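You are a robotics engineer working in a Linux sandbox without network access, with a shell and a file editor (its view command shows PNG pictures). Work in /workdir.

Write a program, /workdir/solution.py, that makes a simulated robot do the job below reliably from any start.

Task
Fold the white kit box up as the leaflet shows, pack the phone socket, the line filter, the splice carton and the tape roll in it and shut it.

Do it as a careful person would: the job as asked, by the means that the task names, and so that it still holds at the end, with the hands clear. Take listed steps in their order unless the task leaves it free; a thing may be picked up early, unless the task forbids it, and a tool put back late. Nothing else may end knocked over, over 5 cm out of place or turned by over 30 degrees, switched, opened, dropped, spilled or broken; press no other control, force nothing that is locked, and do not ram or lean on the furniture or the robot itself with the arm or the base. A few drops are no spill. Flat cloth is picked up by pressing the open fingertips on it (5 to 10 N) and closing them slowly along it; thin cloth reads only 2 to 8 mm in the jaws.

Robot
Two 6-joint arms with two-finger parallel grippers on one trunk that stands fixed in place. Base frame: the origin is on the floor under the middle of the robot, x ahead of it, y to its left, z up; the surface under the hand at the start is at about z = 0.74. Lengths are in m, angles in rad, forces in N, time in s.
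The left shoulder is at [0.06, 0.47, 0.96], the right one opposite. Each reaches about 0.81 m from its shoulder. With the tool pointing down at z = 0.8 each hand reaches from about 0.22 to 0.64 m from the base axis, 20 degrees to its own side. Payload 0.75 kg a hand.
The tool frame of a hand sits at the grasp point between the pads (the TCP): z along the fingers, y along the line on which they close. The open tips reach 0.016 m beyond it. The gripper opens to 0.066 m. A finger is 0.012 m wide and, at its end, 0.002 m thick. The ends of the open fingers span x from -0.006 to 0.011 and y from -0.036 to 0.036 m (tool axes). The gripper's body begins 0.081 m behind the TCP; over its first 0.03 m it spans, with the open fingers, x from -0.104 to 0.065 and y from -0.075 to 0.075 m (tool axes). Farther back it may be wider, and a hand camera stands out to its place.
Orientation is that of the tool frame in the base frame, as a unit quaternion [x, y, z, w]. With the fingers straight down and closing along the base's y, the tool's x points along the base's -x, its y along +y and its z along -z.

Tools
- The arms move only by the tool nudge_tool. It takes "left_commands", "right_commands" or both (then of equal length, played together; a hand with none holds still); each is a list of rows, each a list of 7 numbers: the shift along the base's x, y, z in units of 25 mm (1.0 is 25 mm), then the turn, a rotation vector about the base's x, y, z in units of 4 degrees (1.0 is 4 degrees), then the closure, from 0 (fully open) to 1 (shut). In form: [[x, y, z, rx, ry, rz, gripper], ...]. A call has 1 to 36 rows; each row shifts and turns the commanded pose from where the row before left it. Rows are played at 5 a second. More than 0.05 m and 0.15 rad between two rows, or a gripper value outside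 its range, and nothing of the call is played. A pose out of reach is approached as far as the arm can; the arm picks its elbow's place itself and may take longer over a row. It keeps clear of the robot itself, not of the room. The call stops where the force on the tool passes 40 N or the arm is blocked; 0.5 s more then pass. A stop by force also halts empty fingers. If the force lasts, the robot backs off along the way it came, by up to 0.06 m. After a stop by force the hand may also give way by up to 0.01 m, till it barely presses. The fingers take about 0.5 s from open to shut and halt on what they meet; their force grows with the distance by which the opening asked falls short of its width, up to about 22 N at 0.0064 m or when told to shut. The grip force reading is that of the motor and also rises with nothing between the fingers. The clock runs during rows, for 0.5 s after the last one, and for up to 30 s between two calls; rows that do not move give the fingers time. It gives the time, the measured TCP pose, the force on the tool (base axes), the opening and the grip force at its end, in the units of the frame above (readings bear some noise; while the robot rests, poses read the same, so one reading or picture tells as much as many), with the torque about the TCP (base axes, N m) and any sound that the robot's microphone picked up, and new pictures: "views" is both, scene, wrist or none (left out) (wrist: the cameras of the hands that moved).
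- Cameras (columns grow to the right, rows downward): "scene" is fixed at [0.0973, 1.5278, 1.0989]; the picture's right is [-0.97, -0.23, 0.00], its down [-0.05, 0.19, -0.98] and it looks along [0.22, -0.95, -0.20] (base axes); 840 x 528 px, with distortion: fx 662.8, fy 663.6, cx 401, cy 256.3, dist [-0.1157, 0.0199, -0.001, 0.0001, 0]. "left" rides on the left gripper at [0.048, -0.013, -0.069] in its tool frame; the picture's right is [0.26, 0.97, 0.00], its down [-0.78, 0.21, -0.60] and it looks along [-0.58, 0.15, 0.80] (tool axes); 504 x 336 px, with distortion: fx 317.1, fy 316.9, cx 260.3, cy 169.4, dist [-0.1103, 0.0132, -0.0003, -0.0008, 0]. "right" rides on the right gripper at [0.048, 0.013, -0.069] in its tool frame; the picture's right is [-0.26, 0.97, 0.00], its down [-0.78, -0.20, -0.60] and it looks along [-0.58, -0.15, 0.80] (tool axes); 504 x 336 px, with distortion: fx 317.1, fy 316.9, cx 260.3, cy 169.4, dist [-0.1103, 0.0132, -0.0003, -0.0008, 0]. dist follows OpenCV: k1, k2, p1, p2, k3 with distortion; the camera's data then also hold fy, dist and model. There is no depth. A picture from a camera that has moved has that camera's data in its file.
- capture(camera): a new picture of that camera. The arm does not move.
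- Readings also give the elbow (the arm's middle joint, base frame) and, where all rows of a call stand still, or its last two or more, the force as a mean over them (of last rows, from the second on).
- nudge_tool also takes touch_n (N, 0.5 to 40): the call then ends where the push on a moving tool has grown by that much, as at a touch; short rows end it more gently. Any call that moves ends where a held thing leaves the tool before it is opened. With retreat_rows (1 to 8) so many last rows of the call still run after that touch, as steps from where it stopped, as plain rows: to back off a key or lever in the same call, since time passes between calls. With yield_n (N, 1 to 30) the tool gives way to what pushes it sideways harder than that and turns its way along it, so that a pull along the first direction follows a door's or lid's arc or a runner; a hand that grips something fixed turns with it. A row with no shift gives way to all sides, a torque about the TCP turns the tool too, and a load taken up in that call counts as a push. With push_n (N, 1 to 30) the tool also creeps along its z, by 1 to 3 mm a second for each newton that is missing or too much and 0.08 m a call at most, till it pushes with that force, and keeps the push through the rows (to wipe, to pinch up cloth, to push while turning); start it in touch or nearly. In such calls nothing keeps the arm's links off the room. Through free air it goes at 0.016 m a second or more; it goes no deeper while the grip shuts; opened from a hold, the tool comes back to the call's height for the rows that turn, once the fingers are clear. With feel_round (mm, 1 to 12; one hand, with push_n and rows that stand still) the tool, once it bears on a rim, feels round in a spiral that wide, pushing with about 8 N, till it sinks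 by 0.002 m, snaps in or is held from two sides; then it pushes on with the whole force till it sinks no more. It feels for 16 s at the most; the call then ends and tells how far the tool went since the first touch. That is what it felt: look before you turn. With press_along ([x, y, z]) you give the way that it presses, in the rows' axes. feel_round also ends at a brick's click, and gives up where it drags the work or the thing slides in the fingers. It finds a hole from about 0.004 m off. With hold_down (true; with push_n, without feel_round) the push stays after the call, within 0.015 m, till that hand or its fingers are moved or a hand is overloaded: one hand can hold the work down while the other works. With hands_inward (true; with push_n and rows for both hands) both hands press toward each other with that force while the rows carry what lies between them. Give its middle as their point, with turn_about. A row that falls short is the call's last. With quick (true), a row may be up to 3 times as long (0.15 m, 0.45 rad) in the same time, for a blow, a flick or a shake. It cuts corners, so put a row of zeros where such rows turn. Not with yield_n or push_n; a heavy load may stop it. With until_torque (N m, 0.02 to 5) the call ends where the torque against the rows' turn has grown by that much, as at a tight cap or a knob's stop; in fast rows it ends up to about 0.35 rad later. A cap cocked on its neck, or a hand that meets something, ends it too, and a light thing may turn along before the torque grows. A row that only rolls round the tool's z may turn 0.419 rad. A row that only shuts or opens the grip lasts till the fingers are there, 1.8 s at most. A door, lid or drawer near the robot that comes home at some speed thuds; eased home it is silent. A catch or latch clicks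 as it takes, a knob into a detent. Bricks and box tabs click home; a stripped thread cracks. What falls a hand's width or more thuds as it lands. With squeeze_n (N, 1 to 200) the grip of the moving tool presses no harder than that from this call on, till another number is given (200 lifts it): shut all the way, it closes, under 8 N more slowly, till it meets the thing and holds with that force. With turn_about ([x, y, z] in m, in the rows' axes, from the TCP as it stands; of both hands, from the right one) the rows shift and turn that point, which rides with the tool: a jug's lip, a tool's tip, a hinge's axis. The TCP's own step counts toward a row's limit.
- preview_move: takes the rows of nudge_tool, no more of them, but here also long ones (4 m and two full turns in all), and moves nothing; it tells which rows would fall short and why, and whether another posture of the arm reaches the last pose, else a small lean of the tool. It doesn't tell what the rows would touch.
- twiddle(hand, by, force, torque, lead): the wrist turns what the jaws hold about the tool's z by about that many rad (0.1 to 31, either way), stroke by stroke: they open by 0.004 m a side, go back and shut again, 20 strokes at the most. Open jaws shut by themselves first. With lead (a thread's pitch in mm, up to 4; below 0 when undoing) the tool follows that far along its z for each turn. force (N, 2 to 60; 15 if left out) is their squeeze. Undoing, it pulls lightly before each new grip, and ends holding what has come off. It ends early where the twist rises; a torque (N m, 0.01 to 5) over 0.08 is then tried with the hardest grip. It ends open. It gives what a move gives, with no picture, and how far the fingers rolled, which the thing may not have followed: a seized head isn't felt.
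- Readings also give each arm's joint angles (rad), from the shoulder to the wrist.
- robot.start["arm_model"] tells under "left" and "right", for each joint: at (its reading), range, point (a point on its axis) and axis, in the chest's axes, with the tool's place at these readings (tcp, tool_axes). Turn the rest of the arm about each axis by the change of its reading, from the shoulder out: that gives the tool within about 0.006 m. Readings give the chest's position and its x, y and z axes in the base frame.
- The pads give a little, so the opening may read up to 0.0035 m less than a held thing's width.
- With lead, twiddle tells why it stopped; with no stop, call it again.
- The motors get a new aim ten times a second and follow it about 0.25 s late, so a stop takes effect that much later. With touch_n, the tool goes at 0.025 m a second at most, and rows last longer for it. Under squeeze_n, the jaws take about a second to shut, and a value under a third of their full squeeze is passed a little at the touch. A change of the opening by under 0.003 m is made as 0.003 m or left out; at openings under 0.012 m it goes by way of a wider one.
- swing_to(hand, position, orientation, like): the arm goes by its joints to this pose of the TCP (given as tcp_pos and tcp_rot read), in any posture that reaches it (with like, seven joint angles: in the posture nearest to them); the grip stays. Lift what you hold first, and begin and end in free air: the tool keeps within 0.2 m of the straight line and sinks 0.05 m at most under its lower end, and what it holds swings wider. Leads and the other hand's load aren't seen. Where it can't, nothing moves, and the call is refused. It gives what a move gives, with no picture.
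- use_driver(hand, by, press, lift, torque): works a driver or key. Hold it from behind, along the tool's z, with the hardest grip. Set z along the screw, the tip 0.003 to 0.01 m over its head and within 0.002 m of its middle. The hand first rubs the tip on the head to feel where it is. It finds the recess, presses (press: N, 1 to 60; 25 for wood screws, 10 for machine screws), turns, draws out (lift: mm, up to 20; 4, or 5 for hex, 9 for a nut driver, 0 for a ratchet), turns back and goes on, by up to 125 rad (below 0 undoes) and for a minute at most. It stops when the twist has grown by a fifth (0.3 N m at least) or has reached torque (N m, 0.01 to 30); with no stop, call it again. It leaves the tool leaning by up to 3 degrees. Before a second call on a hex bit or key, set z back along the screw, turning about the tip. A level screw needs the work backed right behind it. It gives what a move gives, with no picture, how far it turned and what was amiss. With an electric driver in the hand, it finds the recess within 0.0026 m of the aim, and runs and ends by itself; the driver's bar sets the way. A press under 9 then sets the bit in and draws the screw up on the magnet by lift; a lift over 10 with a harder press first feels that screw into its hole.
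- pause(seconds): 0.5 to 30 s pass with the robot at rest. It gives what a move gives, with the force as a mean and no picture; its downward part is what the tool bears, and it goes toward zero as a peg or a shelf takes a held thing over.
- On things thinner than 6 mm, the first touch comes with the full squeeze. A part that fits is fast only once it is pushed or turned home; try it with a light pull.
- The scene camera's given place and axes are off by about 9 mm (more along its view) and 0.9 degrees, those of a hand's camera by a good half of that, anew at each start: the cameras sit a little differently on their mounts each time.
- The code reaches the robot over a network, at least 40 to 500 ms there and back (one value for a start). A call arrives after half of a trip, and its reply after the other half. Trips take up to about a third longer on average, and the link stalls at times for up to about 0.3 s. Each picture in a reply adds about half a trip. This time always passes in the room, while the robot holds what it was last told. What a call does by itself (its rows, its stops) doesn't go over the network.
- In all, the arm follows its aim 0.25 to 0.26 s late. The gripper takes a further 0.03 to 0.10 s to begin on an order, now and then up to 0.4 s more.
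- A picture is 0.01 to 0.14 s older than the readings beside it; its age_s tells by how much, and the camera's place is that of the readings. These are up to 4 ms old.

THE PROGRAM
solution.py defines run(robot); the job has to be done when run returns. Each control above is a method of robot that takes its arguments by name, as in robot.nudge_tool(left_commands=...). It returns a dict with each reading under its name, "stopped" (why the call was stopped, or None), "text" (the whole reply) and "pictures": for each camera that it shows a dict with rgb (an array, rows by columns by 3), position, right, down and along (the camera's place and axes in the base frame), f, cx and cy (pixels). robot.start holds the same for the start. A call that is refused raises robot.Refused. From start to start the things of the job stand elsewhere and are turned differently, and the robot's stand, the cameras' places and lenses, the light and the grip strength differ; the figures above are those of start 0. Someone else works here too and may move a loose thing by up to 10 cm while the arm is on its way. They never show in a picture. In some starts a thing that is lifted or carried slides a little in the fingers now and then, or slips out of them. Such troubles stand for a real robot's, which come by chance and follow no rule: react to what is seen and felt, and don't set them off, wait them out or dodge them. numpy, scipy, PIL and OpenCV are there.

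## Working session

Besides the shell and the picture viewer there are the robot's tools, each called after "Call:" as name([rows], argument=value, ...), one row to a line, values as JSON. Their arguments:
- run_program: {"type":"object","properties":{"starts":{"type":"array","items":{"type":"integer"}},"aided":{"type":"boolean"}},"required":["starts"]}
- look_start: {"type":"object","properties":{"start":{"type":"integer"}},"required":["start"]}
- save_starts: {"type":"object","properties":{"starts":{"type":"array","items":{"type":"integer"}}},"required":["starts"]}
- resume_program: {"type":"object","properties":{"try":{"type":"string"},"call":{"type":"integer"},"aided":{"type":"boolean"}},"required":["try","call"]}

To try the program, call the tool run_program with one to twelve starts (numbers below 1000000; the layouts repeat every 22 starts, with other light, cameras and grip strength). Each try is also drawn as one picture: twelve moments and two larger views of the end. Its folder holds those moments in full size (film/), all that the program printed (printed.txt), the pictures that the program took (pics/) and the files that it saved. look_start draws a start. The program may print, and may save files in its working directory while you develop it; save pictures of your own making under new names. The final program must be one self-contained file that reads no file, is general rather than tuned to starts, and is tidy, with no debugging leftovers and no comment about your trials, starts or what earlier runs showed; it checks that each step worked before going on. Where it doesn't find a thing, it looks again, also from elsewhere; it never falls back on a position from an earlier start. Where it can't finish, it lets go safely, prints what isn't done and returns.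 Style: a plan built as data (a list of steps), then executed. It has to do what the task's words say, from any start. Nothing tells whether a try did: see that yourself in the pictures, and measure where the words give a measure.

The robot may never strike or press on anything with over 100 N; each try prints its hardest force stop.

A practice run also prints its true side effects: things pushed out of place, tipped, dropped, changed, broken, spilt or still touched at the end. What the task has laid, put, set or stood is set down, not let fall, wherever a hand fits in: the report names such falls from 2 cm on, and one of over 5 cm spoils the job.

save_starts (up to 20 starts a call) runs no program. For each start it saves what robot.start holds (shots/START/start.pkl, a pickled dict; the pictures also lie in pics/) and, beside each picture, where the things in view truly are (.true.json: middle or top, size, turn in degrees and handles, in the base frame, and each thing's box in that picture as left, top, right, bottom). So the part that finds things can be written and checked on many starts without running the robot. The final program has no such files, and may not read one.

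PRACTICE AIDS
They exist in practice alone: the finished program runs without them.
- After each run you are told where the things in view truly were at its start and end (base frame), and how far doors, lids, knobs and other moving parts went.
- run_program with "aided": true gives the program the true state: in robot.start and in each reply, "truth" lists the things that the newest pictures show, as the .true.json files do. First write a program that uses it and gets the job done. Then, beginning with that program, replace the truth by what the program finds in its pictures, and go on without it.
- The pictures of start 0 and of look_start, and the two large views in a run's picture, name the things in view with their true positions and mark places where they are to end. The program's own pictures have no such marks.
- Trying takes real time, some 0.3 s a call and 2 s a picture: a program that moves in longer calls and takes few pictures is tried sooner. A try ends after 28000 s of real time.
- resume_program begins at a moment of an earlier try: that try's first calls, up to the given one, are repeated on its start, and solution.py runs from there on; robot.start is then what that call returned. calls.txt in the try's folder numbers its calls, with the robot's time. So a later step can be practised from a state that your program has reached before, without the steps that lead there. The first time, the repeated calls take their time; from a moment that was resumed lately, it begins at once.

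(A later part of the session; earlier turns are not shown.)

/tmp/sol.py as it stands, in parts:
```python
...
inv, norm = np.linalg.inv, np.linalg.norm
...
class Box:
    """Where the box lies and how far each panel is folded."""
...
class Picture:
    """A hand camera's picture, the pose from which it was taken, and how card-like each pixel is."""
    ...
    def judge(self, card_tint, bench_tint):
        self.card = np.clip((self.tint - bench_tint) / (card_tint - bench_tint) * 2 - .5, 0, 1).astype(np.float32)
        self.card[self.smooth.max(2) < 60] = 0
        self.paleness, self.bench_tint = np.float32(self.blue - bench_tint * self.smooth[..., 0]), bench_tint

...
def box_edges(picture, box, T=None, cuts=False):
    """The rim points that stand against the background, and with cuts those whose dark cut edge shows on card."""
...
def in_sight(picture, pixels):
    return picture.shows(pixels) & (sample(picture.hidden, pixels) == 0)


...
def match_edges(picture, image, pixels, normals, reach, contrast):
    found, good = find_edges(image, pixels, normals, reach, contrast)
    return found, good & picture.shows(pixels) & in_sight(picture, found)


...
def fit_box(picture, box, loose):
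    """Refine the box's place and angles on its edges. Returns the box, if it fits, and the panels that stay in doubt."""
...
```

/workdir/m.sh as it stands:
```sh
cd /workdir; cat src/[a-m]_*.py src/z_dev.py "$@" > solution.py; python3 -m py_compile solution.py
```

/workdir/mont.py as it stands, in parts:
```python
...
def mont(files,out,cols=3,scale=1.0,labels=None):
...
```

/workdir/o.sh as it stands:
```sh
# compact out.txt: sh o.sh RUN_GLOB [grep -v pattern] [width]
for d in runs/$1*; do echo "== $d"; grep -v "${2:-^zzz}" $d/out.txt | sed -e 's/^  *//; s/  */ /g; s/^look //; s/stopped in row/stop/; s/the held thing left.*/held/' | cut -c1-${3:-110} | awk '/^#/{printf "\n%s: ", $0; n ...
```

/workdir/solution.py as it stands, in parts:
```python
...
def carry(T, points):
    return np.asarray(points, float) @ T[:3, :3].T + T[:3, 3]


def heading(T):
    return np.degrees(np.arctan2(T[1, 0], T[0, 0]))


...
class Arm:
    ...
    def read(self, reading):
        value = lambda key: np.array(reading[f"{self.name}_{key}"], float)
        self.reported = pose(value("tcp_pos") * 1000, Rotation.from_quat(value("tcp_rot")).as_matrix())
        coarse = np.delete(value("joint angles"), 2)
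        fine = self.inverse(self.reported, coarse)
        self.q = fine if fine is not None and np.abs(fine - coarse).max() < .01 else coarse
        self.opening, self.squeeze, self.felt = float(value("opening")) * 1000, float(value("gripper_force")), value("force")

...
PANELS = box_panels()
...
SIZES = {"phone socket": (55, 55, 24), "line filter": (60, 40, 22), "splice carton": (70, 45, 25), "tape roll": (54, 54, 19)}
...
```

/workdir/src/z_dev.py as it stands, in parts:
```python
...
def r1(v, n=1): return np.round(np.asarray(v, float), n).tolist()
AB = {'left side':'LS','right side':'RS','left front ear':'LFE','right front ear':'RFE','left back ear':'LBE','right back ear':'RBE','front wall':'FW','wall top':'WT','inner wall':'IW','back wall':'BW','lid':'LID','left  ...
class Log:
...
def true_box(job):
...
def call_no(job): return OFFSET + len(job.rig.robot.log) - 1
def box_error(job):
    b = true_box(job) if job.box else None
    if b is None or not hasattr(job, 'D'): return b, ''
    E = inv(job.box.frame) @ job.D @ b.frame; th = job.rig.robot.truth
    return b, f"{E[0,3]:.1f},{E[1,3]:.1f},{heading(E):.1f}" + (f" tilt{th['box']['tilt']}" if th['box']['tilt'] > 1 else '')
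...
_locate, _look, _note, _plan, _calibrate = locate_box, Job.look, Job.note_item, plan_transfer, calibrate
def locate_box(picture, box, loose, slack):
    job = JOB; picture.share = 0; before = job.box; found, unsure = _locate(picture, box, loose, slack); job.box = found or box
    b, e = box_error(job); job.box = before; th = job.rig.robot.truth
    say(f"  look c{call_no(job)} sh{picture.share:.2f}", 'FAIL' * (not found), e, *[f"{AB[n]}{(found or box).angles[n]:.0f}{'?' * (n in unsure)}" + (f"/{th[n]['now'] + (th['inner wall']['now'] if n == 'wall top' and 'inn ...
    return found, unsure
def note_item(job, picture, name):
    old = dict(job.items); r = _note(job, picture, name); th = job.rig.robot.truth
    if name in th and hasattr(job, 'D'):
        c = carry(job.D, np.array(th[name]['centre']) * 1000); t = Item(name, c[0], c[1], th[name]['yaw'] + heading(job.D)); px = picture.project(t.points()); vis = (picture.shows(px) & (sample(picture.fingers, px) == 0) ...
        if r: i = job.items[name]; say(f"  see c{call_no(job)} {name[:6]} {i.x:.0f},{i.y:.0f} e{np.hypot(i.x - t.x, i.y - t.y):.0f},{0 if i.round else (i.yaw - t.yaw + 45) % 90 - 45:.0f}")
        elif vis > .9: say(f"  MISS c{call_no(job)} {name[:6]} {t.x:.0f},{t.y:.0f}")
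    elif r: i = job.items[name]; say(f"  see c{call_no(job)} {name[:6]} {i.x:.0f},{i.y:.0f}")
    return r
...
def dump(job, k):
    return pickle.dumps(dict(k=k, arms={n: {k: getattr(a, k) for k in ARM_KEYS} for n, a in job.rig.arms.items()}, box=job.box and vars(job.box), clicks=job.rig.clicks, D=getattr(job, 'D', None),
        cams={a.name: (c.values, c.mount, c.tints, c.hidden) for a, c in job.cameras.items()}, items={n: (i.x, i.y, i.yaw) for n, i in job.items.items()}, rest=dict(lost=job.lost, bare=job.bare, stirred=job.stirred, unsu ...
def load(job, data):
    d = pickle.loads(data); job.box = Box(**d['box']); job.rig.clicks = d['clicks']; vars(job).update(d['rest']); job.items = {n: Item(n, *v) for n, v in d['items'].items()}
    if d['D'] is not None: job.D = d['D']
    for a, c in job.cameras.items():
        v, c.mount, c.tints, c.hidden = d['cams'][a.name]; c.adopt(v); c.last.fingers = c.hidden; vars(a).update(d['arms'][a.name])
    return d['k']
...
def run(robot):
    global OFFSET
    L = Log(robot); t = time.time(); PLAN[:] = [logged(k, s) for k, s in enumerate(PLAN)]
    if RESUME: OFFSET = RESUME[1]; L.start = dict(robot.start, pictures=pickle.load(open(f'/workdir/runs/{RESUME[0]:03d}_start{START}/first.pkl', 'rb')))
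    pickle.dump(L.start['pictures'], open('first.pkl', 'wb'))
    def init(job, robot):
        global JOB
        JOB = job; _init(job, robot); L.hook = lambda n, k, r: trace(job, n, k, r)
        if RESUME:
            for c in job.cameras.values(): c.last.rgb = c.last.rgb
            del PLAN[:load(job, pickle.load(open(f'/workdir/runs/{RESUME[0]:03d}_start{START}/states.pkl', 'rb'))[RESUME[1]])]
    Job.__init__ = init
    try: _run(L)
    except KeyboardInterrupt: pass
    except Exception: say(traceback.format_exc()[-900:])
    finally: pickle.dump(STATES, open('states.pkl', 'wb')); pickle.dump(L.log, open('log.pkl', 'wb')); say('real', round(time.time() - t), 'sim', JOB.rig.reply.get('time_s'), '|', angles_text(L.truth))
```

```bash
cd /workdir && sh o.sh 058_start3 '^zzz' 100; sh o.sh 058_start4 '^zzz' 100; cat mont.py
```

```text
== runs/058_start3

# 0 blank found and left hand calibrated c0 t0: c18 sh0.96  | cal 13 [6.0, 13.0, 6.0, 6.0, 9.0, 9.0, 4.0, 10.0, 4.0, 5.0, 15.0, 12.0, 6.0] | 
# 1 left side up c18 t66: c28 sh1.00 1.2,0.9,0.5 LS22/22 | c37 sh1.00 1.4,1.1,0.2 LS35/34 | c44 sh0.90 1.2,-0.0,0.4 LS51/50 | TROUBLE c50 the left hand does not reach [450. 66. 765.] | c55 sh0.97 0.6,0.3,0.2 LS50/50 LFE0/-0 LBE1/0 | TROUBLE c56 the left hand does not reach [440. 14. 763.] | c59 sh0.89 2.1,-1.7,0.2 LS49/50 LFE2/-0 LBE1/0 | TROUBLE c64 the left hand does not reach [467. 73. 767.] | c69 sh0.98 0.4,0.2,0.2 LS50/50 LFE0/-0 LBE0/0 | TROUBLE c69 the left hand does not reach [460. 22. 832.] | c71 sh0.93 2.8,-1.0,0.6 LS51/50 LFE2?/-0 LBE1/0 | c72 sh0.98 0.7,2.0,0.6 LFE0/-0 | TROUBLE c72 the left hand does not reach [460. 21. 832.] | c77 sh0.80 2.4,-2.6,0.6 LS45/50 LFE5/-0 LBE4/0 | TROUBLE c78 the left hand does not reach [455. 26. 763.] | c81 sh1.00 0.0,0.1,0.3 LS51/50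 LFE-1/-0 LBE-0/0 | TROUBLE c81 the left hand does not reach [461. 22. 832.] | c83 sh0.91 2.6,-0.9,0.3 LS50/50 LFE2/-0 LBE1/0 | TROUBLE c84 the left hand does not reach [458. 23. 798.] | c87 sh0.80 2.1,-0.1,0.6 LS50/50 LFE4/-0 LBE-2/0 | TROUBLE c88 the left hand does not reach [458. 23. 798.] | real 342 sim 274.8 |  | 
15:54:11
== runs/058_start4

# 0 blank found and left hand calibrated c0 t0: c18 sh0.99  | cal 13 [1.0, 5.0, 4.0, 3.0, 2.0, 3.0, 3.0, 2.0, 3.0, 3.0, 3.0, 2.0, 2.0] | 
# 1 left side up c18 t71: c27 sh1.00 -0.1,-0.0,0.1 LS22/22 | c34 sh1.00 0.3,-0.7,0.2 LS37/37 | c44 sh0.99 -0.6,-0.3,0.2 LS68/68 LFE-0/-1 LBE-1/-1 | 
# 2 bench looked over c44 t137: see c45 phone 293,-152 e2,1 | see c45 line f 378,-164 e1,0 | see c45 splice 454,-143 e2,1 | 
# 3 way clear for the blank c45 t141: 
# 4 blank in the middle c45 t141: c53 sh1.00 0.3,-0.2,0.2 | 
# 5 right hand calibrated c53 t163: c64 sh1.00 -0.5,-0.6,0.1 | cal 8 [1.0, 2.0, 2.0, 3.0, 2.0, 2.0, 2.0, 2.0] | 
# 6 things looked for c64 t205: see c66 line f 379,-164 e0,0 | see c66 splice 455,-142 e1,-0 | see c67 splice 455,-142 e1,-0 | see c67 tape r 566,-136 e0,0 | see c68 phone 295,-154 e1,-2 | see c68 line f 380,-166 e2,0 | MISS c68 splice 455,-141 | 
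# 7 room to fold c68 t217: 
# 8 right side up c68 t217: c78 sh1.00 -0.9,1.0,0.1 RS4/4 | c87 sh0.98 -0.7,0.8,0.0 RS15/15 | c96 sh0.94 -0.6,1.1,0.0 RS27/27 | c102 sh0.98 -0.1,0.0,0.2 | c111 sh0.98 -0.1,0.6,-0.0 RS49/49 | c119 sh0.98 0.1,-0.2,0.2 RS70/70 RFE-1 RBE-1/-1 | c129 sh0.96 0.1,0.6,0.0 RS79/78 RFE-2/-3 RBE-3/-2 | 
# 9 left side upright c129 t371: c139 sh0.93 -0.2,-0.2,0.2 LS78/78 LFE-2/-2 LBE-2/-2 | 
# 10 left wing up c139 t394: c148 sh0.96 -0.3,0.7,0.2 LW25/25 | c156 sh0.97 -1.0,0.2,0.1 LW53/52 | c166 sh0.97 -0.9,0.5,0.2 LW83/83 | c176 sh0.84 -1.2,0.3,0.2 LW95/95 | 
# 11 right wing up c176 t484: c186 sh0.79 -3.3,0.9,0.5 RW11/17 | c195 sh1.00 -1.2,0.5,-0.1 RW37/36 | c204 sh0.99 0.1,0.0,0.1 RW65/65 | c214 sh0.99 -1.3,0.3,0.2 RW96/93 | 
# 12 flap up c214 t584: c223 sh0.88 1.7,0.3,0.1 FL15/6 | c232 sh0.64 -0.6,1.3,0.1 FL31/31 | c240 sh0.90 0.1,-0.5,0.1 | c249 sh0.87 -1.0,0.7,0.0 FL56/55 | c259 sh0.80 -8.1,0.0,0.3 FL190?/70 | c260 sh0.73 -10.6,1.3,0.4 FL70/70 | 
# 13 inner wall's edge raised c260 t700: c270 sh0.90 -0.5,0.4,0.2 WT17/9 | 
# 14 box in both hands' reach c270 t724: c278 sh0.93 -0.0,0.2,0.1 | 
# 15 right front ear in c278 t746: c291 sh0.85 -0.6,0.6,0.2 RFE68/68 | 
# 16 left front ear in c291 t786: c304 sh0.55 FAIL -1.3,0.7,0.4 LFE70?/69 | c305 sh0.62 -0.5,0.4,0.2 LFE2/69 | ! 313 stop 12 (right hand): the force on the tool passed its limit at 40 N ; the commanded pose is n | TROUBLE c313 a move was stopped: stop 12 (right hand): the force on the tool passed its limit at 40  | c324 sh0.51 FAIL 6.0,8.3,0.1 LFE2?/69 | c325 sh0.82 0.5,1.1,0.3 LFE68/69 | 
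# 17 front wall up c325 t880: c339 sh0.58 -1.1,5.0,0.0 FW27/26 WT10/14 | 
# 18 inner wall creased c339 t920: c351 sh0.59 -0.2,1.5,-0.2 FW11/9 WT54/56 | 
# 19 inner wall rolled and its tabs home c351 t958: c383 sh0.41 FAIL -3.4,1.9,-1.2 FW11?/90 WT54?/179 | c384 sh0.48 FAIL -3.4,1.9,-1.2 FW11?/90 WT54?/179 | c385 sh0.59 15.4,-2.0,0.2 FW84/90 WT192/179 | ! 405 heard: click, click | 
# 20 back ears in c409 t1158: c410 sh0.66 -0.9,1.1,0.4 | c428 sh0.66 -3.3,6.0,0.1 RBE89?/87 LBE77/88 | c429 sh0.31 FAIL -3.3,6.0,0.1 RBE89?/87 | c430 sh0.59 5.0,6.1,0.1 RBE-7/87 | c443 sh0.72 1.7,5.8,-0.1 RBE86/91 | 
# 21 back wall and lid up c443 t1270: c455 sh0.74 0.3,-0.1,0.2 BW19/20 LID0/-2 | 
# 22 phone socket packed c455 t1313: plan l phone n21 tilt24 skew0 -> 403,105  | see c456 phone 293,-152 e2,0 | plan l phone n21 tilt24 skew0 -> 403,105  | 
# 23 line filter packed c466 t1341: plan l line f n21 None  | plan r line f n120 tilt0 skew0 -> 314,-36  | see c468 line f 379,-166 e2,0 | plan r line f n120 tilt0 skew0 -> 314,-36  | plan l line f n21 tilt0 skew0 -> 335,122  | see c478 line f 314,-36 e1,0 | plan l line f n21 tilt0 skew0 -> 335,122  | 
# 24 splice carton packed c485 t1392: plan l splice n21 None  | plan r splice n120 tilt0 skew0 -> 314,-36  | MISS c487 splice 455,-141 | TROUBLE c487 the splice carton is not where it was | c492 sh0.82 2.5,1.4,0.2 | see c494 splice 454,-141 e1,-0 | see c494 tape r 566,-136 e1,0 | plan l splice n21 None  | plan r splice n120 tilt0 skew0 -> 314,-36  | MISS c495 splice 455,-141 | TROUBLE c495 the splice carton is not where it was | c500 sh0.65 2.8,1.6,0.3 | MISS c502 splice 455,-141 | see c502 tape r 566,-136 e1,0 | see c503 splice 455,-142 e1,-0 | see c503 tape r 566,-136 e0,0 | plan l splice n21 None  | plan r splice n120 tilt0 skew0 -> 314,-36  | MISS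 c504 splice 455,-141 | TROUBLE c504 the splice carton is not where it was | c509 sh0.80 -0.6,1.5,-0.0 | see c511 splice 455,-143 e1,-0 | see c511 tape r 566,-137 e1,0 | plan l splice n63 None  | plan r splice n120 tilt0 skew0 -> 314,-36  | MISS c512 splice 455,-141 | TROUBLE c512 the splice carton is not where it was | c517 sh0.69 1.3,0.2,0.0 | see c519 splice 455,-142 e1,-1 | see c519 tape r 566,-136 e0,0 | plan l splice n63 None  | plan r splice n120 tilt0 skew0 -> 314,-36  | see c520 splice 455,-142 e1,0 | plan r splice n120 tilt0 skew0 -> 314,-36  | plan l splice n63 tilt0 skew0 -> 420,180  | see c531 splice 313,-34 e1,-0 | plan l splice n63 tilt0 skew0 -> 420,180  | 
# 25 tape roll packed c538 t1550: plan l tape r n21 None  | plan r tape r n120 tilt12 skew0 -> 314,-36  | see c540 tape r 567,-136 e0,0 | plan r tape r n120 tilt12 skew0 -> 314,-36  | plan l tape r n21 tilt0 skew0 -> 342,187  | see c551 tape r 314,-37 e1,0 | plan l tape r n21 tilt0 skew0 -> 342,187  | 
# 26 lid shut c560 t1605: c576 sh0.67 -2.2,5.8,0.2 BW81/88 LID101/94 | real 2233 sim 1661.9 | LS91 RS91 LFE90 LBE90 RBE90 WT86 BW88 LID94 LW90 RW92 | 
15:54:11
import sys,cv2,numpy as np
def mont(files,out,cols=3,scale=1.0,labels=None):
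    ims=[cv2.imread(f) if isinstance(f,str) else f for f in files]
    h,w=ims[0].shape[:2]
    w2,h2=int(w*scale),int(h*scale)
    rows=(len(ims)+cols-1)//cols
    M=np.zeros((rows*h2,cols*w2,3),np.uint8)
    for i,im in enumerate(ims):
        im=cv2.resize(im,(w2,h2),interpolation=cv2.INTER_AREA if scale<1 else cv2.INTER_CUBIC)
        l=labels[i] if labels else (files[i].split('/')[-1] if isinstance(files[i],str) else str(i))
        cv2.putText(im,str(l),(4,14),cv2.FONT_HERSHEY_SIMPLEX,0.45,(0,255,255),1)
        M[i//cols*h2:(i//cols+1)*h2,i%cols*w2:(i%cols+1)*w2]=im
    cv2.imwrite(out,M)
if __name__=='__main__':
    mont(sys.argv[4:],sys.argv[1],int(sys.argv[2]),float(sys.argv[3]))
```

```bash
cd /workdir && python3 - <<'E'
s=open('src/z_dev.py').read()
s=s.replace("""    job = JOB; picture.share = 0; before = job.box; found, unsure = _locate(picture, box, loose, slack); job.box = found or box
    b, e = box_error(job); job.box = before; th = job.rig.robot.truth
""","""    job = JOB; picture.share = 0; before = job.box; found, unsure = _locate(picture, box, loose, slack); job.box = found or box
    b, e = box_error(job); job.box = before; th = job.rig.robot.truth
    keep(job, picture, 'look', prior=vars(box), loose=dict(loose), slack=slack)
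""")
s=s.replace("""def note_item(job, picture, name):
    old = dict(job.items); r = _note(job, picture, name); th = job.rig.robot.truth
""","""LOOKS = []
def keep(job, picture, kind, **more):
    c = next(c for c in job.cameras.values() if c.last is picture); b = true_box(job) if hasattr(job, 'D') else None; th = job.rig.robot.truth
    if b: F = job.D @ b.frame; b = dict(x=F[0, 3], y=F[1, 3], yaw=heading(F), angles=b.angles)
    items = {n: (*carry(job.D, np.array(th[n]['centre']) * 1000), th[n]['yaw'] + heading(job.D), th[n].get('tilt')) for n in SIZES if n in th and hasattr(job, 'D')}
    LOOKS.append(dict(kind=kind, call=call_no(job), hand=c.arm.name, rgb=picture.rgb, focal=picture.focal, centre=picture.centre, dist=picture.dist, pose=picture.pose, q=picture.q,
                      fingers=picture.fingers, tints=c.tints, true=b, seen=[k for k in PANELS if k in th], items=items, box=vars(job.box), known={n: (i.x, i.y, i.yaw) for n, i in job.items.items()}, **more))
def note_item(job, picture, name):
    if not LOOKS or LOOKS[-1]['rgb'] is not picture.rgb: keep(job, picture, 'item', name=name, who=sys._getframe(1).f_code.co_name)
    old = dict(job.items); r = _note(job, picture, name); th = job.rig.robot.truth
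""")
s=s.replace("finally: pickle.dump(STATES,","finally: pickle.dump(LOOKS, open('looks.pkl', 'wb')); pickle.dump(STATES,")
open('src/z_dev.py','w').write(s)
E
cat > replay.py <<'E'
# replay a run's log through the current solution to get looks.pkl
import sys,os,pickle,shutil
d=sys.argv[1]; L=pickle.load(open(f'/workdir/runs/{d}/log.pkl','rb')); os.makedirs(f'/tmp/rp/{d}',exist_ok=True); os.chdir(f'/tmp/rp/{d}')
exec(open('/workdir/solution.py').read())
class R:
    start=L[0][2]; i=0
    class Refused(Exception): pass
    def __getattr__(s,n):
        def f(**k):
            s.i+=1
            if s.i>=len(L) or L[s.i][0]!=n: print('diverged',s.i); raise KeyboardInterrupt
            return dict(L[s.i][2],pictures=dict(L[s.i][2]['pictures']))
        return f
run(R()); shutil.copy('looks.pkl',f'/workdir/runs/{d}/looks.pkl'); print(d,len(LOOKS))
E
sh m.sh; cp solution.py old/sol058.py; export OMP_NUM_THREADS=1; (time python3 replay.py 058_start14; python3 replay.py 058_start3) 2>&1 | tail -8 & (time python3 replay.py 058_start4; timeout 300 python3 replay.py 058_start0) 2>&1 | tail -8; wait
```

```text
left side up: the left hand does not reach [460.  22. 832.]
left side up: the left hand does not reach [460.  21. 832.]
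left side up: the left hand does not reach [455.  26. 763.]
left side up: the left hand does not reach [461.  22. 832.]
left side up: the left hand does not reach [458.  23. 798.]
left side up: the left hand does not reach [458.  23. 798.]
Not done: left side up; bench looked over; way clear for the blank; blank in the middle; right hand calibrated; things looked for; room to fold; right side up; left side upright; left wing up; right wing up; flap up; inner wall's edge raised; box in both hands' reach; right front ear in; left front ear in; front wall up; inner wall creased; inner wall rolled and its tabs home; back ears in; back wall and lid up; phone socket packed; line filter packed; splice carton packed; tape roll packed; lid shut
058_start3 13

real	1m36.491s
user	1m33.285s
sys	0m0.738s
way clear for the blank: the line filter is not where it was
way clear for the blank: the line filter is not where it was
Not done: splice carton packed; tape roll packed; lid shut
058_start0 86
```

```bash
cd /workdir && grep -n "" runs/058_start14/trace.txt | sed -n '/c376 /,/c397 /p' | cut -d: -f2- | cut -c1-170; grep "^c39[6-9]\|^c40\|^c41[0-3]" runs/058_start0/trace.txt | cut -c1-150
```

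```text
c376 t982 park:987 holding:1311 l[-82,270,258]e[-2,0,-1] w66.0/66 g0 F7 | -3.9,5.9,-0.2 LS89 RS89 LBE-5 RBE-6 WT87 LW95 RW90 FL69
c377 t987 holding:1312 __enter__:141 r[0,-87,104]e[0,0,0] w55.2/56 g0 F11 | -4.0,5.7,-0.1 LS89 RS89 LFE90 RFE90 RBE-6 FW90 WT87 IW92 LW95
c378 t988 holding:1314 __enter__:141 r[-1,-88,57]e[-1,-1,-2] w55.2/56 g0 F3 | -4.0,5.7,-0.1 LS89 RS89 LFE90 RFE90 LBE-5 RBE-6 FW90 WT87 IW92
c379 t989 settle:368 holding:1315 r[-4,-88,57]e[-4,-1,-2] w55.2/56 g0 F10 | -4.0,5.7,-0.1 LS89 RS89 LFE90 RFE90 LBE-5 RBE-6 FW90 WT87 IW92
c380 t990 settle:368 holding:1315 r[-1,-86,60]e[-1,1,1] w55.2/56 g0 F11 | -4.0,5.7,-0.1 LS89 RS89 LFE90 RFE90 LBE-5 RBE-6 FW90 WT87 IW92
c381 t992 holding:1316 __enter__:141 r[0,-88,51]e[0,-1,-4] w55.2/56 g0 F10 | -4.0,5.7,-0.1 LS89 RS89 LFE90 RFE90 LBE-5 RBE-6 FW90 WT87 IW92
c382 t996 fold_ear:1345 back_ears_in:1370 l[121,118,91]e[0,0,1] w8.5/8 g0 F7 | -4.0,5.7,-0.1 LS89 RS89 LFE90 RFE90 RBE-6 FW90 WT87 IW92 RW90
c383 t997 fold_ear:1347 back_ears_in:1370 l[120,118,29]e[-1,0,-1] w8.5/8 g0 F5 | -4.0,5.7,-0.1 LS89 RS89 LFE90 RFE90 RBE-6 FW90 WT87 IW92 RW90
c384 t1001 fold_ear:1348 back_ears_in:1370 l[82,64,29]e[0,0,-1] w46.1/46 g0 F9 | -11.9,8.3,3.7 LS89 RS91 LFE90 RFE90 RBE160 FW90 WT87 IW92 RW90
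c385 t1004 fold_ear:1350 back_ears_in:1370 l[83,64,29]e[1,0,-1] w46.4/46 g0 F10 | 6.9,7.5,2.6 LS89 RS91 LFE90 RFE90 LBE-5 RBE141 FW90 WT87 IW92
c386 t1006 fold_ear:1351 back_ears_in:1370 l[79,115,90]e[0,1,0] w51.6/52 g0 F4 | 13.6,36.0,3.0 LS89 RS91 LFE90 RFE90 LBE-5 RBE90 FW90 WT87 IW92
c387 t1008 fold_ear:1345 back_ears_in:1370 l[-124,117,88]e[0,-1,-2] w7.8/8 g0 F8 | 13.6,36.0,3.0 LS89 RS91 LFE90 RFE90 LBE-5 FW90 WT87 IW92 LW95
c388 t1010 fold_ear:1347 back_ears_in:1370 l[-124,118,29]e[-1,0,-1] w7.8/8 g0 F4 | 13.6,36.0,3.0 LS89 RS91 LFE90 RFE90 LBE-5 FW90 WT87 IW92 LW95
c389 t1013 fold_ear:1348 back_ears_in:1370 l[-86,64,29]e[0,0,-1] w46.1/46 g0 F7 | 59.2,24.5,3.2 LS89 RS91 LFE90 RFE90 LBE-2 FW90 WT87 IW92 LW95
c390 t1016 fold_ear:1350 back_ears_in:1370 l[-86,65,29]e[0,0,-1] w45.6/46 g0 F6 | 59.2,24.5,3.2 LS89 RS91 LFE90 RFE90 LBE-2 FW90 WT87 IW92 LW95
c391 t1018 fold_ear:1351 back_ears_in:1370 l[-83,115,89]e[1,1,-1] w52.5/52 g0 F6 | 59.8,25.1,2.9 LS89 RS91 LFE90 RFE90 LBE-2 FW90 WT87 IW92 LW95
c392 t1023 park:987 holding:1318 l[-81,270,259]e[-1,-1,0] w52.5/52 g0 F4 | 59.8,25.0,2.9 LS89 RS91 LFE90 RFE90 LBE-2 RBE90 FW90 WT87 IW92 LW95
c393 t1024 holding:1319 __exit__:148 r[3,-87,105]e[3,0,2] w55.2/56 g0 F6 | 59.8,25.0,2.9 LS89 RS91 LFE90 RFE90 LBE-2 RBE90 FW90 WT87 IW92 LW95
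c394 t1030 park:987 picture_from:1014 r[-85,-528,260]e[-2,2,1] w55.2/56 g0 F7 | 59.9,25.1,3.0 LS89 RS91 LBE-2 RBE90 WT87 LW95 RW90 FL69
c395 t1034 picture_from:1015 view:1028 l[-53,140,132]e[0,1,-2] w64.5/66 g0 F3 | 59.9,25.1,3.0 LS89 RS91 LFE90 LBE-2 RBE90 WT87 IW92 LW95
c396 t1037 picture_from:1015 view:1028 l[-2,151,152]e[-1,2,0] w64.5/66 g0 F9 | 59.9,25.1,3.0 LS89 RS91 LFE90 LBE-2 RBE90 WT87 LW95 RW90
c397 t1041 picture_from:1015 view:1028 l[90,162,237]e[0,2,0] w64.5/66 g0 F12 | 59.9,25.1,3.0 LS89 RS91 LBE-2 RBE90 WT87 LW95 RW90 FL69
c40 t132 release:1223 lift:1216 l[-109,9,72]e[0,-1,1] w66.0/66 g0 F10 | 3.6,-1.4,0.2 LS50
c396 t1163 park:987 holding:1311 l[-76,276,261]e[1,2,3] w63.9/66 g0 F6 | -0.3,5.3,-0.2 LS89 RS89 LBE-7 RBE-3 WT88 LW89 RW92 FL70
c397 t1168 holding:1312 __enter__:141 r[2,-87,105]e[2,1,1] w55.8/56 g0 F10 | -0.4,5.3,-0.3 LS89 RS89 LFE90 RFE90 LBE-7 RBE-3 FW90 WT88 IW92
c398 t1170 holding:1314 __enter__:141 r[1,-87,60]e[1,0,1] w55.8/56 g0 F3 | -0.4,5.3,-0.3 LS89 RS89 LFE90 RFE90 LBE-7 RBE-3 FW90 WT88 IW92
c399 t1172 holding:1316 __enter__:141 r[0,-89,52]e[0,-2,-3] w55.8/56 g0 F11 | -0.4,5.3,-0.3 LS89 RS89 LFE90 RFE90 LBE-7 RBE-3 FW90 WT88 IW92
c400 t1176 fold_ear:1345 back_ears_in:1370 l[121,120,92]e[1,2,2] w8.8/8 g0 F9 | -0.4,5.3,-0.3 LS89 RS89 LFE90 RFE90 RBE-3 FW90 WT88 IW92 RW92
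c401 t1178 fold_ear:1347 back_ears_in:1370 l[121,121,32]e[0,3,2] w8.8/8 g0 F4 | -0.4,5.3,-0.3 LS89 RS89 LFE90 RFE90 RBE-3 FW90 WT88 IW92 RW92
c402 t1181 fold_ear:1348 back_ears_in:1370 l[85,68,32]e[1,3,2] w46.2/46 g0 F10 | -6.0,8.4,2.2 LS89 RS91 LFE90 RFE90 RBE153 FW90 WT88 IW92 RW92
c403 t1185 fold_ear:1350 back_ears_in:1370 l[85,66,32]e[1,2,2] w45.9/46 g0 F10 | 6.0,6.2,0.3 LS89 RS90 LFE90 RFE90 RBE137 FW90 WT88 IW92 RW92
c404 t1188 fold_ear:1351 back_ears_in:1370 l[80,117,92]e[0,3,2] w52.0/52 g0 F5 | 6.6,6.0,0.3 LS89 RS90 LFE90 RFE90 RBE89 FW90 WT88 IW92 RW92
c405 t1190 fold_ear:1345 back_ears_in:1370 l[-120,120,93]e[0,2,3] w7.8/8 g0 F8 | 6.6,6.0,0.3 LS89 RS90 LFE90 RFE90 LBE-7 FW90 WT88 IW92 LW89
c406 t1192 fold_ear:1347 back_ears_in:1370 l[-122,121,32]e[-2,3,2] w7.8/8 g0 F4 | 6.6,6.0,0.3 LS89 RS90 LFE90 RFE90 LBE-7 FW90 WT88 IW92 LW89
c407 t1195 fold_ear:1348 back_ears_in:1370 l[-84,68,32]e[0,4,2] w46.6/46 g0 F8 | 53.8,4.9,0.0 LS89 RS90 LFE90 RFE90 FW90 WT88 IW92 LW89
c408 t1198 fold_ear:1350 back_ears_in:1370 l[-86,66,32]e[-2,2,2] w45.6/46 g0 F7 | 53.8,4.9,0.0 LS89 RS90 LFE90 RFE90 FW90 WT88 IW92 LW89
c409 t1201 fold_ear:1351 back_ears_in:1370 l[-82,116,92]e[0,1,2] w51.7/52 g0 F6 | 53.8,4.9,0.0 LS89 RS90 LFE90 RFE90 FW90 WT88 IW92 LW89
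c410 t1205 park:987 holding:1318 l[-78,275,261]e[0,1,3] w51.7/52 g0 F4 | 53.8,4.9,0.0 LS89 RS90 LFE90 RFE90 RBE89 FW90 WT88 IW92
c411 t1207 holding:1319 __exit__:148 r[2,-86,105]e[2,1,1] w55.8/56 g0 F6 | 53.0,7.5,-0.3 LS89 RS90 LFE90 RFE90 RBE89 FW90 WT88 IW92
c412 t1212 park:987 picture_from:1014 r[-77,-526,259]e[1,0,1] w55.8/56 g0 F6 | 52.9,7.5,-0.5 LS89 RS90 RBE89 WT88 LW89 RW92 FL70
c413 t1216 picture_from:1015 view:1028 l[-70,88,170]e[0,1,2] w64.6/66 g0 F8 | 53.1,7.5,-0.4 LS89 LFE90 RBE89 FW90 WT88 IW92 LW89
```

```bash
cd /workdir && cat > ds.py <<'E'
# dataset of wrist pictures with truth from runs' looks.pkl
import pickle,glob,os,sys,time
exec(''.join(open(f).read() for f in sorted(glob.glob('/workdir/src/[a-m]_*.py'))))
from mont import mont
AB = {'left side':'LS','right side':'RS','left front ear':'LFE','right front ear':'RFE','left back ear':'LBE','right back ear':'RBE','front wall':'FW','wall top':'WT','inner wall':'IW','back wall':'BW','lid':'LID','left lid wing':'LW','right lid wing':'RW','lid flap':'FL'}
class _A: q=np.zeros(6); reported=np.eye(4)
def pic(e):
    T=e['pose']; shot=dict(rgb=e['rgb'],f=e['focal'][0],fy=e['focal'][1],cx=e['centre'][0],cy=e['centre'][1],dist=e['dist'],right=T[:3,0],down=T[:3,1],along=T[:3,2],position=T[:3,3]/1000)
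    p=Picture(shot,_A); p.q=e['q']; p.fingers=e['fingers']; p.hidden=p.dark|p.fingers; p.judge(*e['tints']); return p
def entries(pat,kind=None):
    for f in sorted(glob.glob(f'/workdir/runs/{pat}/looks.pkl')):
        for e in pickle.load(open(f,'rb')):
            e['run']=f.split('/')[-2].replace('_start','s')
            if kind in (None,e['kind']): yield e
def draw(p,b,T=None,k=2,im=None):
    if im is None: im=cv2.resize(np.ascontiguousarray(p.rgb[...,::-1]),None,fx=k,fy=k,interpolation=cv2.INTER_CUBIC)
    e=box_edges(p,b,T,cuts=True)
    for q,o in zip(e.pixels,e.outline):
        if np.abs(q).max()<1e4: cv2.circle(im,tuple(map(int,np.round((q+.5)*k-.5))),1,(0,200,0) if o else (0,0,255),-1)
    return im
def err(b,t): E=inv(b.frame)@t.frame; return np.array([E[0,3],E[1,3],heading(E)])
E
cat > an40.py <<'E'
exec(open('/workdir/ds.py').read())
want=[('058s0',395),('058s14',375),('058s4',428),('058s4',305)]
ims=[];lab=[]
for e in entries('058*','look'):
    if (e['run'],e['call']) in want:
        p=pic(e); ims.append(draw(p,Box(**e['true']))); lab.append(f"{e['run']} c{e['call']}")
mont(ims,'v/a.png',2,.85,lab)
E
python3 an40.py
```

```text
(no output)
```

View /workdir/v/a.png

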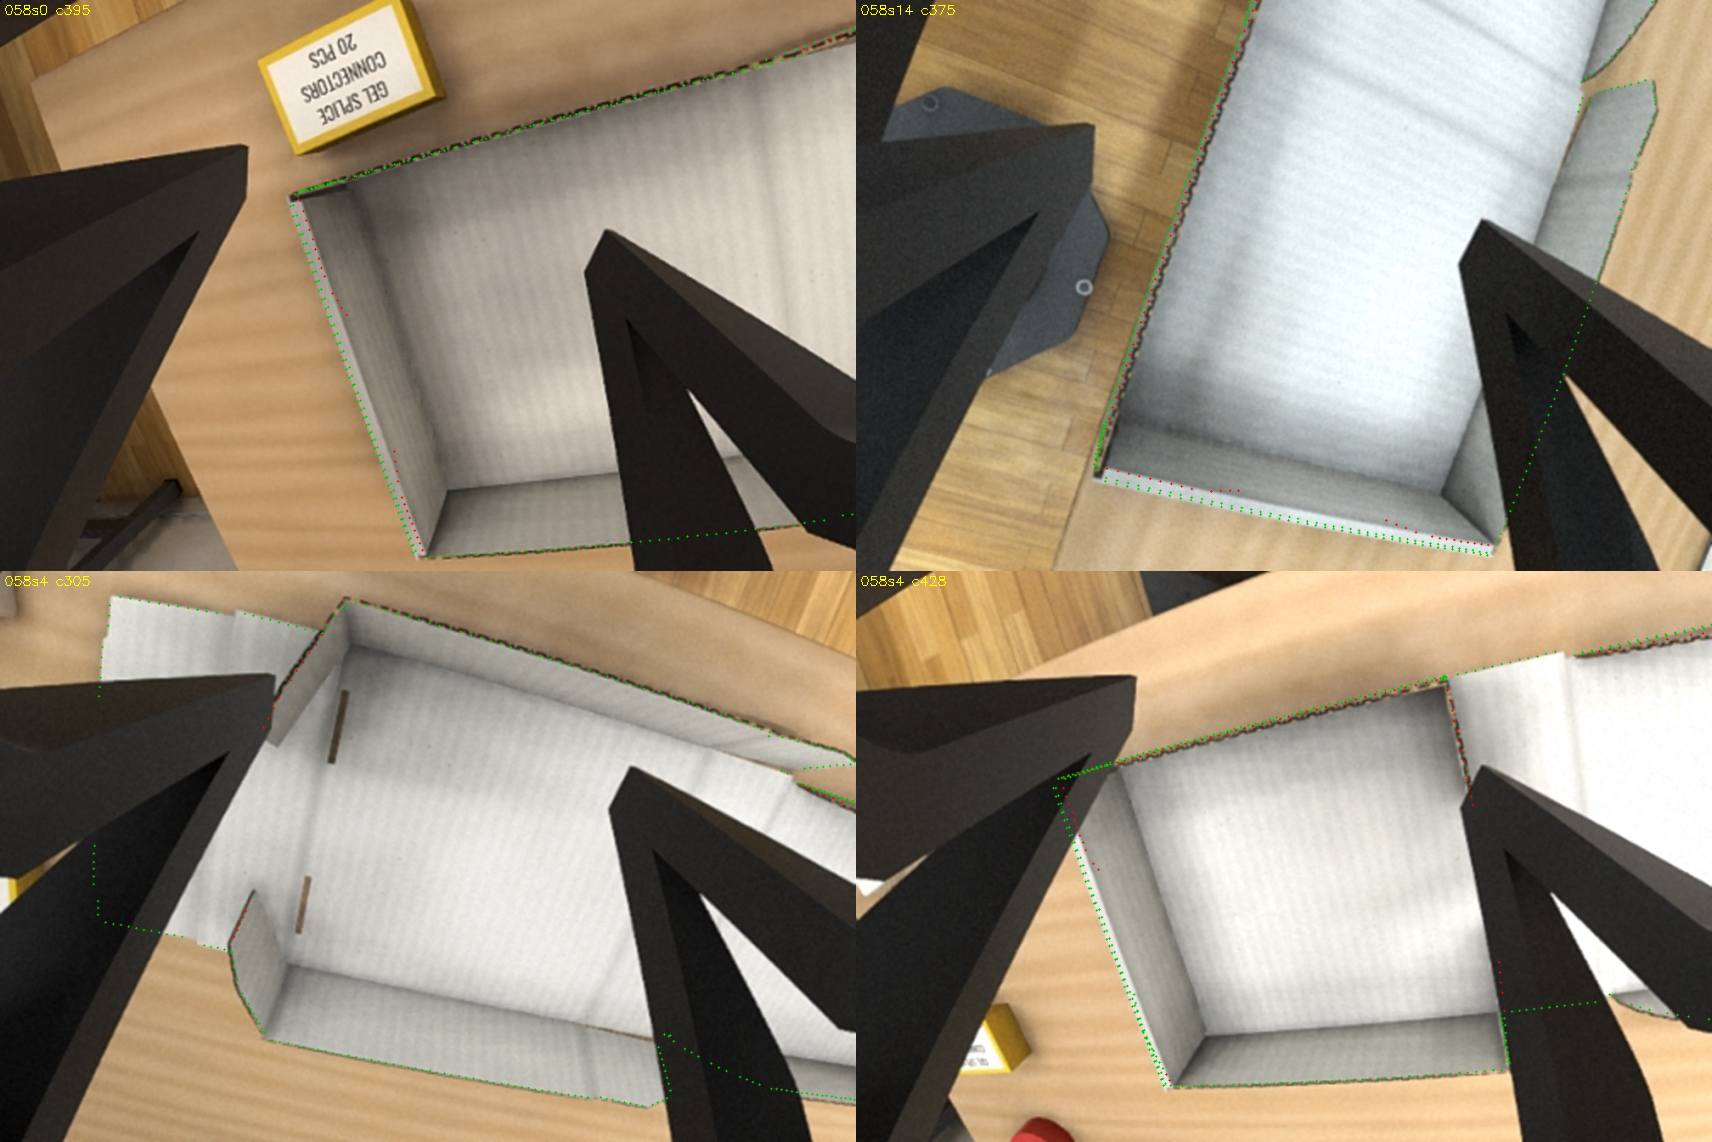

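```bash
cd /workdir && cat > an41.py <<'E'
exec(open('/workdir/ds.py').read())
want=[('058s0',395),('058s4',304),('058s4',260),('058s4',576)]
ims=[];lab=[];sh=[]
for e in entries('058*','look'):
    if not e['true']: continue
    p=pic(e); t=Box(**e['true']); p.share=0; b,u=fit_box(p,t,e['loose']); sh.append((e['run'],e['call'],round(p.share,2),np.round(err(b,t),1).tolist() if b else None))
    if (e['run'],e['call']) in want:
        b=b or t; im=cv2.resize(np.ascontiguousarray(p.rgb[...,::-1]),None,fx=2,fy=2,interpolation=cv2.INTER_CUBIC)
        ed=box_edges(p,b,cuts=True); f,g=match_edges(p,p.blue,ed.pixels,ed.normals,2,.07*p.level); ok=g&(norm(f-ed.pixels,axis=1)<1)
        for q,o,s in zip(ed.pixels,ok,in_sight(p,ed.pixels)):
            if s: cv2.circle(im,tuple(map(int,np.round((q+.5)*2-.5))),2,(0,200,0) if o else (0,0,255),-1)
        ims.append(im); lab.append(f"{e['run']} c{e['call']} {p.share:.2f}")
mont(ims,'v/a.png',2,.85,lab)
print(len(sh)); print([s for s in sh if s[2]<.8 or s[3] is None or max(map(abs,s[3]))>2.5])
E
python3 an41.py
```

```text
158
[('058s0', 51, np.float64(0.72), [-6.1, -0.5, -0.1]), ('058s0', 232, np.float64(0.59), [-0.4, -0.3, 0.1]), ('058s0', 241, np.float64(0.5), None), ('058s0', 294, np.float64(0.75), [-0.1, 4.8, -0.1]), ('058s0', 311, np.float64(0.73), [0.6, -0.6, -0.3]), ('058s0', 319, np.float64(0.67), [1.5, -0.2, 0.1]), ('058s0', 395, np.float64(0.63), [-0.4, 5.2, -0.3]), ('058s0', 413, np.float64(0.4), None), ('058s0', 414, np.float64(0.53), None), ('058s0', 415, np.float64(0.43), None), ('058s0', 416, np.float64(0.88), [-1.4, 5.0, -0.2]), ('058s0', 417, np.float64(0.48), None), ('058s0', 418, np.float64(0.78), [-3.7, 4.4, -0.2]), ('058s0', 432, np.float64(0.63), [-6.2, 1.3, -0.5]), ('058s0', 447, np.float64(0.6), [-4.4, 0.0,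 0.0]), ('058s0', 461, np.float64(0.75), [-0.7, 1.4, -0.1]), ('058s14', 199, np.float64(0.64), [1.4, -0.4, 0.2]), ('058s14', 244, np.float64(0.61), [-0.0, -0.4, -0.1]), ('058s14', 270, np.float64(0.76), [3.6, -1.9, 0.5]), ('058s14', 279, np.float64(0.97), [-0.1, 3.1, 0.0]), ('058s14', 280, np.float64(0.82), [3.2, -0.9, 0.4]), ('058s14', 375, np.float64(0.64), [-3.9, 5.8, -0.1]), ('058s14', 395, np.float64(0.58), [-1.1, 0.5, 0.0]), ('058s14', 396, np.float64(0.72), [-1.1, -0.1, -0.1]), ('058s14', 398, np.float64(0.65), [-2.0, 4.3, -0.5]), ('058s14', 399, np.float64(0.66), [-0.2, -0.7, 0.2]), ('058s14', 414, np.float64(0.62), [-0.6, -0.3, -0.2]), ('058s14', 428, np.float64(0.66), [-2.0, 0.7, -0.2]), ('058s14', 479, np.float64(0.69), [-2.5, 0.4, -0.2]), ('058s14', 487, np.float64(0.69), [-2.1, 4.6, -0.0]), ('058s14', 495, np.float64(0.78), [-0.8, 0.8, 0.0]), ('058s14', 561, np.float64(0.69), [-0.7, 0.4, 0.2]), ('058s14', 575, np.float64(0.71), [-0.8, 0.1, 0.3]), ('058s3', 71, np.float64(0.9), [2.7, -0.9, 0.5]), ('058s3', 77, np.float64(0.84), [1.6, -2.7, 0.7]), ('058s3', 83, np.float64(0.91), [2.8, -0.9, 0.3]), ('058s3', 87, np.float64(0.78), [1.2, -0.1, 0.5]), ('058s4', 232, np.float64(0.64), [-0.5, 1.3, 0.1]), ('058s4', 259, np.float64(0.64), [0.1, 0.3, 0.1]), ('058s4', 304, np.float64(0.57), [0.3, 2.3, 0.0]), ('058s4', 324, np.float64(0.78), [0.5, 1.0, 0.5]), ('058s4', 339, np.float64(0.7), [0.4, 0.7, 0.1]), ('058s4', 351, np.float64(0.73), [0.0, 1.1, -0.3]), ('058s4', 383, np.float64(0.63), [-0.4, 1.2, 0.1]), ('058s4', 384, np.float64(0.76), [0.6, -3.1, 0.2]), ('058s4', 385, np.float64(0.7), [-2.3, 5.6, 0.2]), ('058s4', 410, np.float64(0.69), [-0.8, -1.6, 0.3]), ('058s4', 428, np.float64(0.67), [-3.3, 5.6, 0.1]), ('058s4', 429, np.float64(0.36), None), ('058s4', 430, np.float64(0.66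), [4.6, 1.1, 0.0]), ('058s4', 443, np.float64(0.74), [-1.6, 6.1, -0.3]), ('058s4', 455, np.float64(0.73), [0.4, -0.3, 0.3]), ('058s4', 492, np.float64(0.65), [2.5, 1.6, 0.2]), ('058s4', 500, np.float64(0.65), [-0.6, 1.6, -0.3]), ('058s4', 509, np.float64(0.67), [-0.3, 5.8, 0.0]), ('058s4', 517, np.float64(0.62), [1.3, -0.0, 0.1]), ('058s4', 576, np.float64(0.55), [-4.3, -4.8, 0.4])]
```

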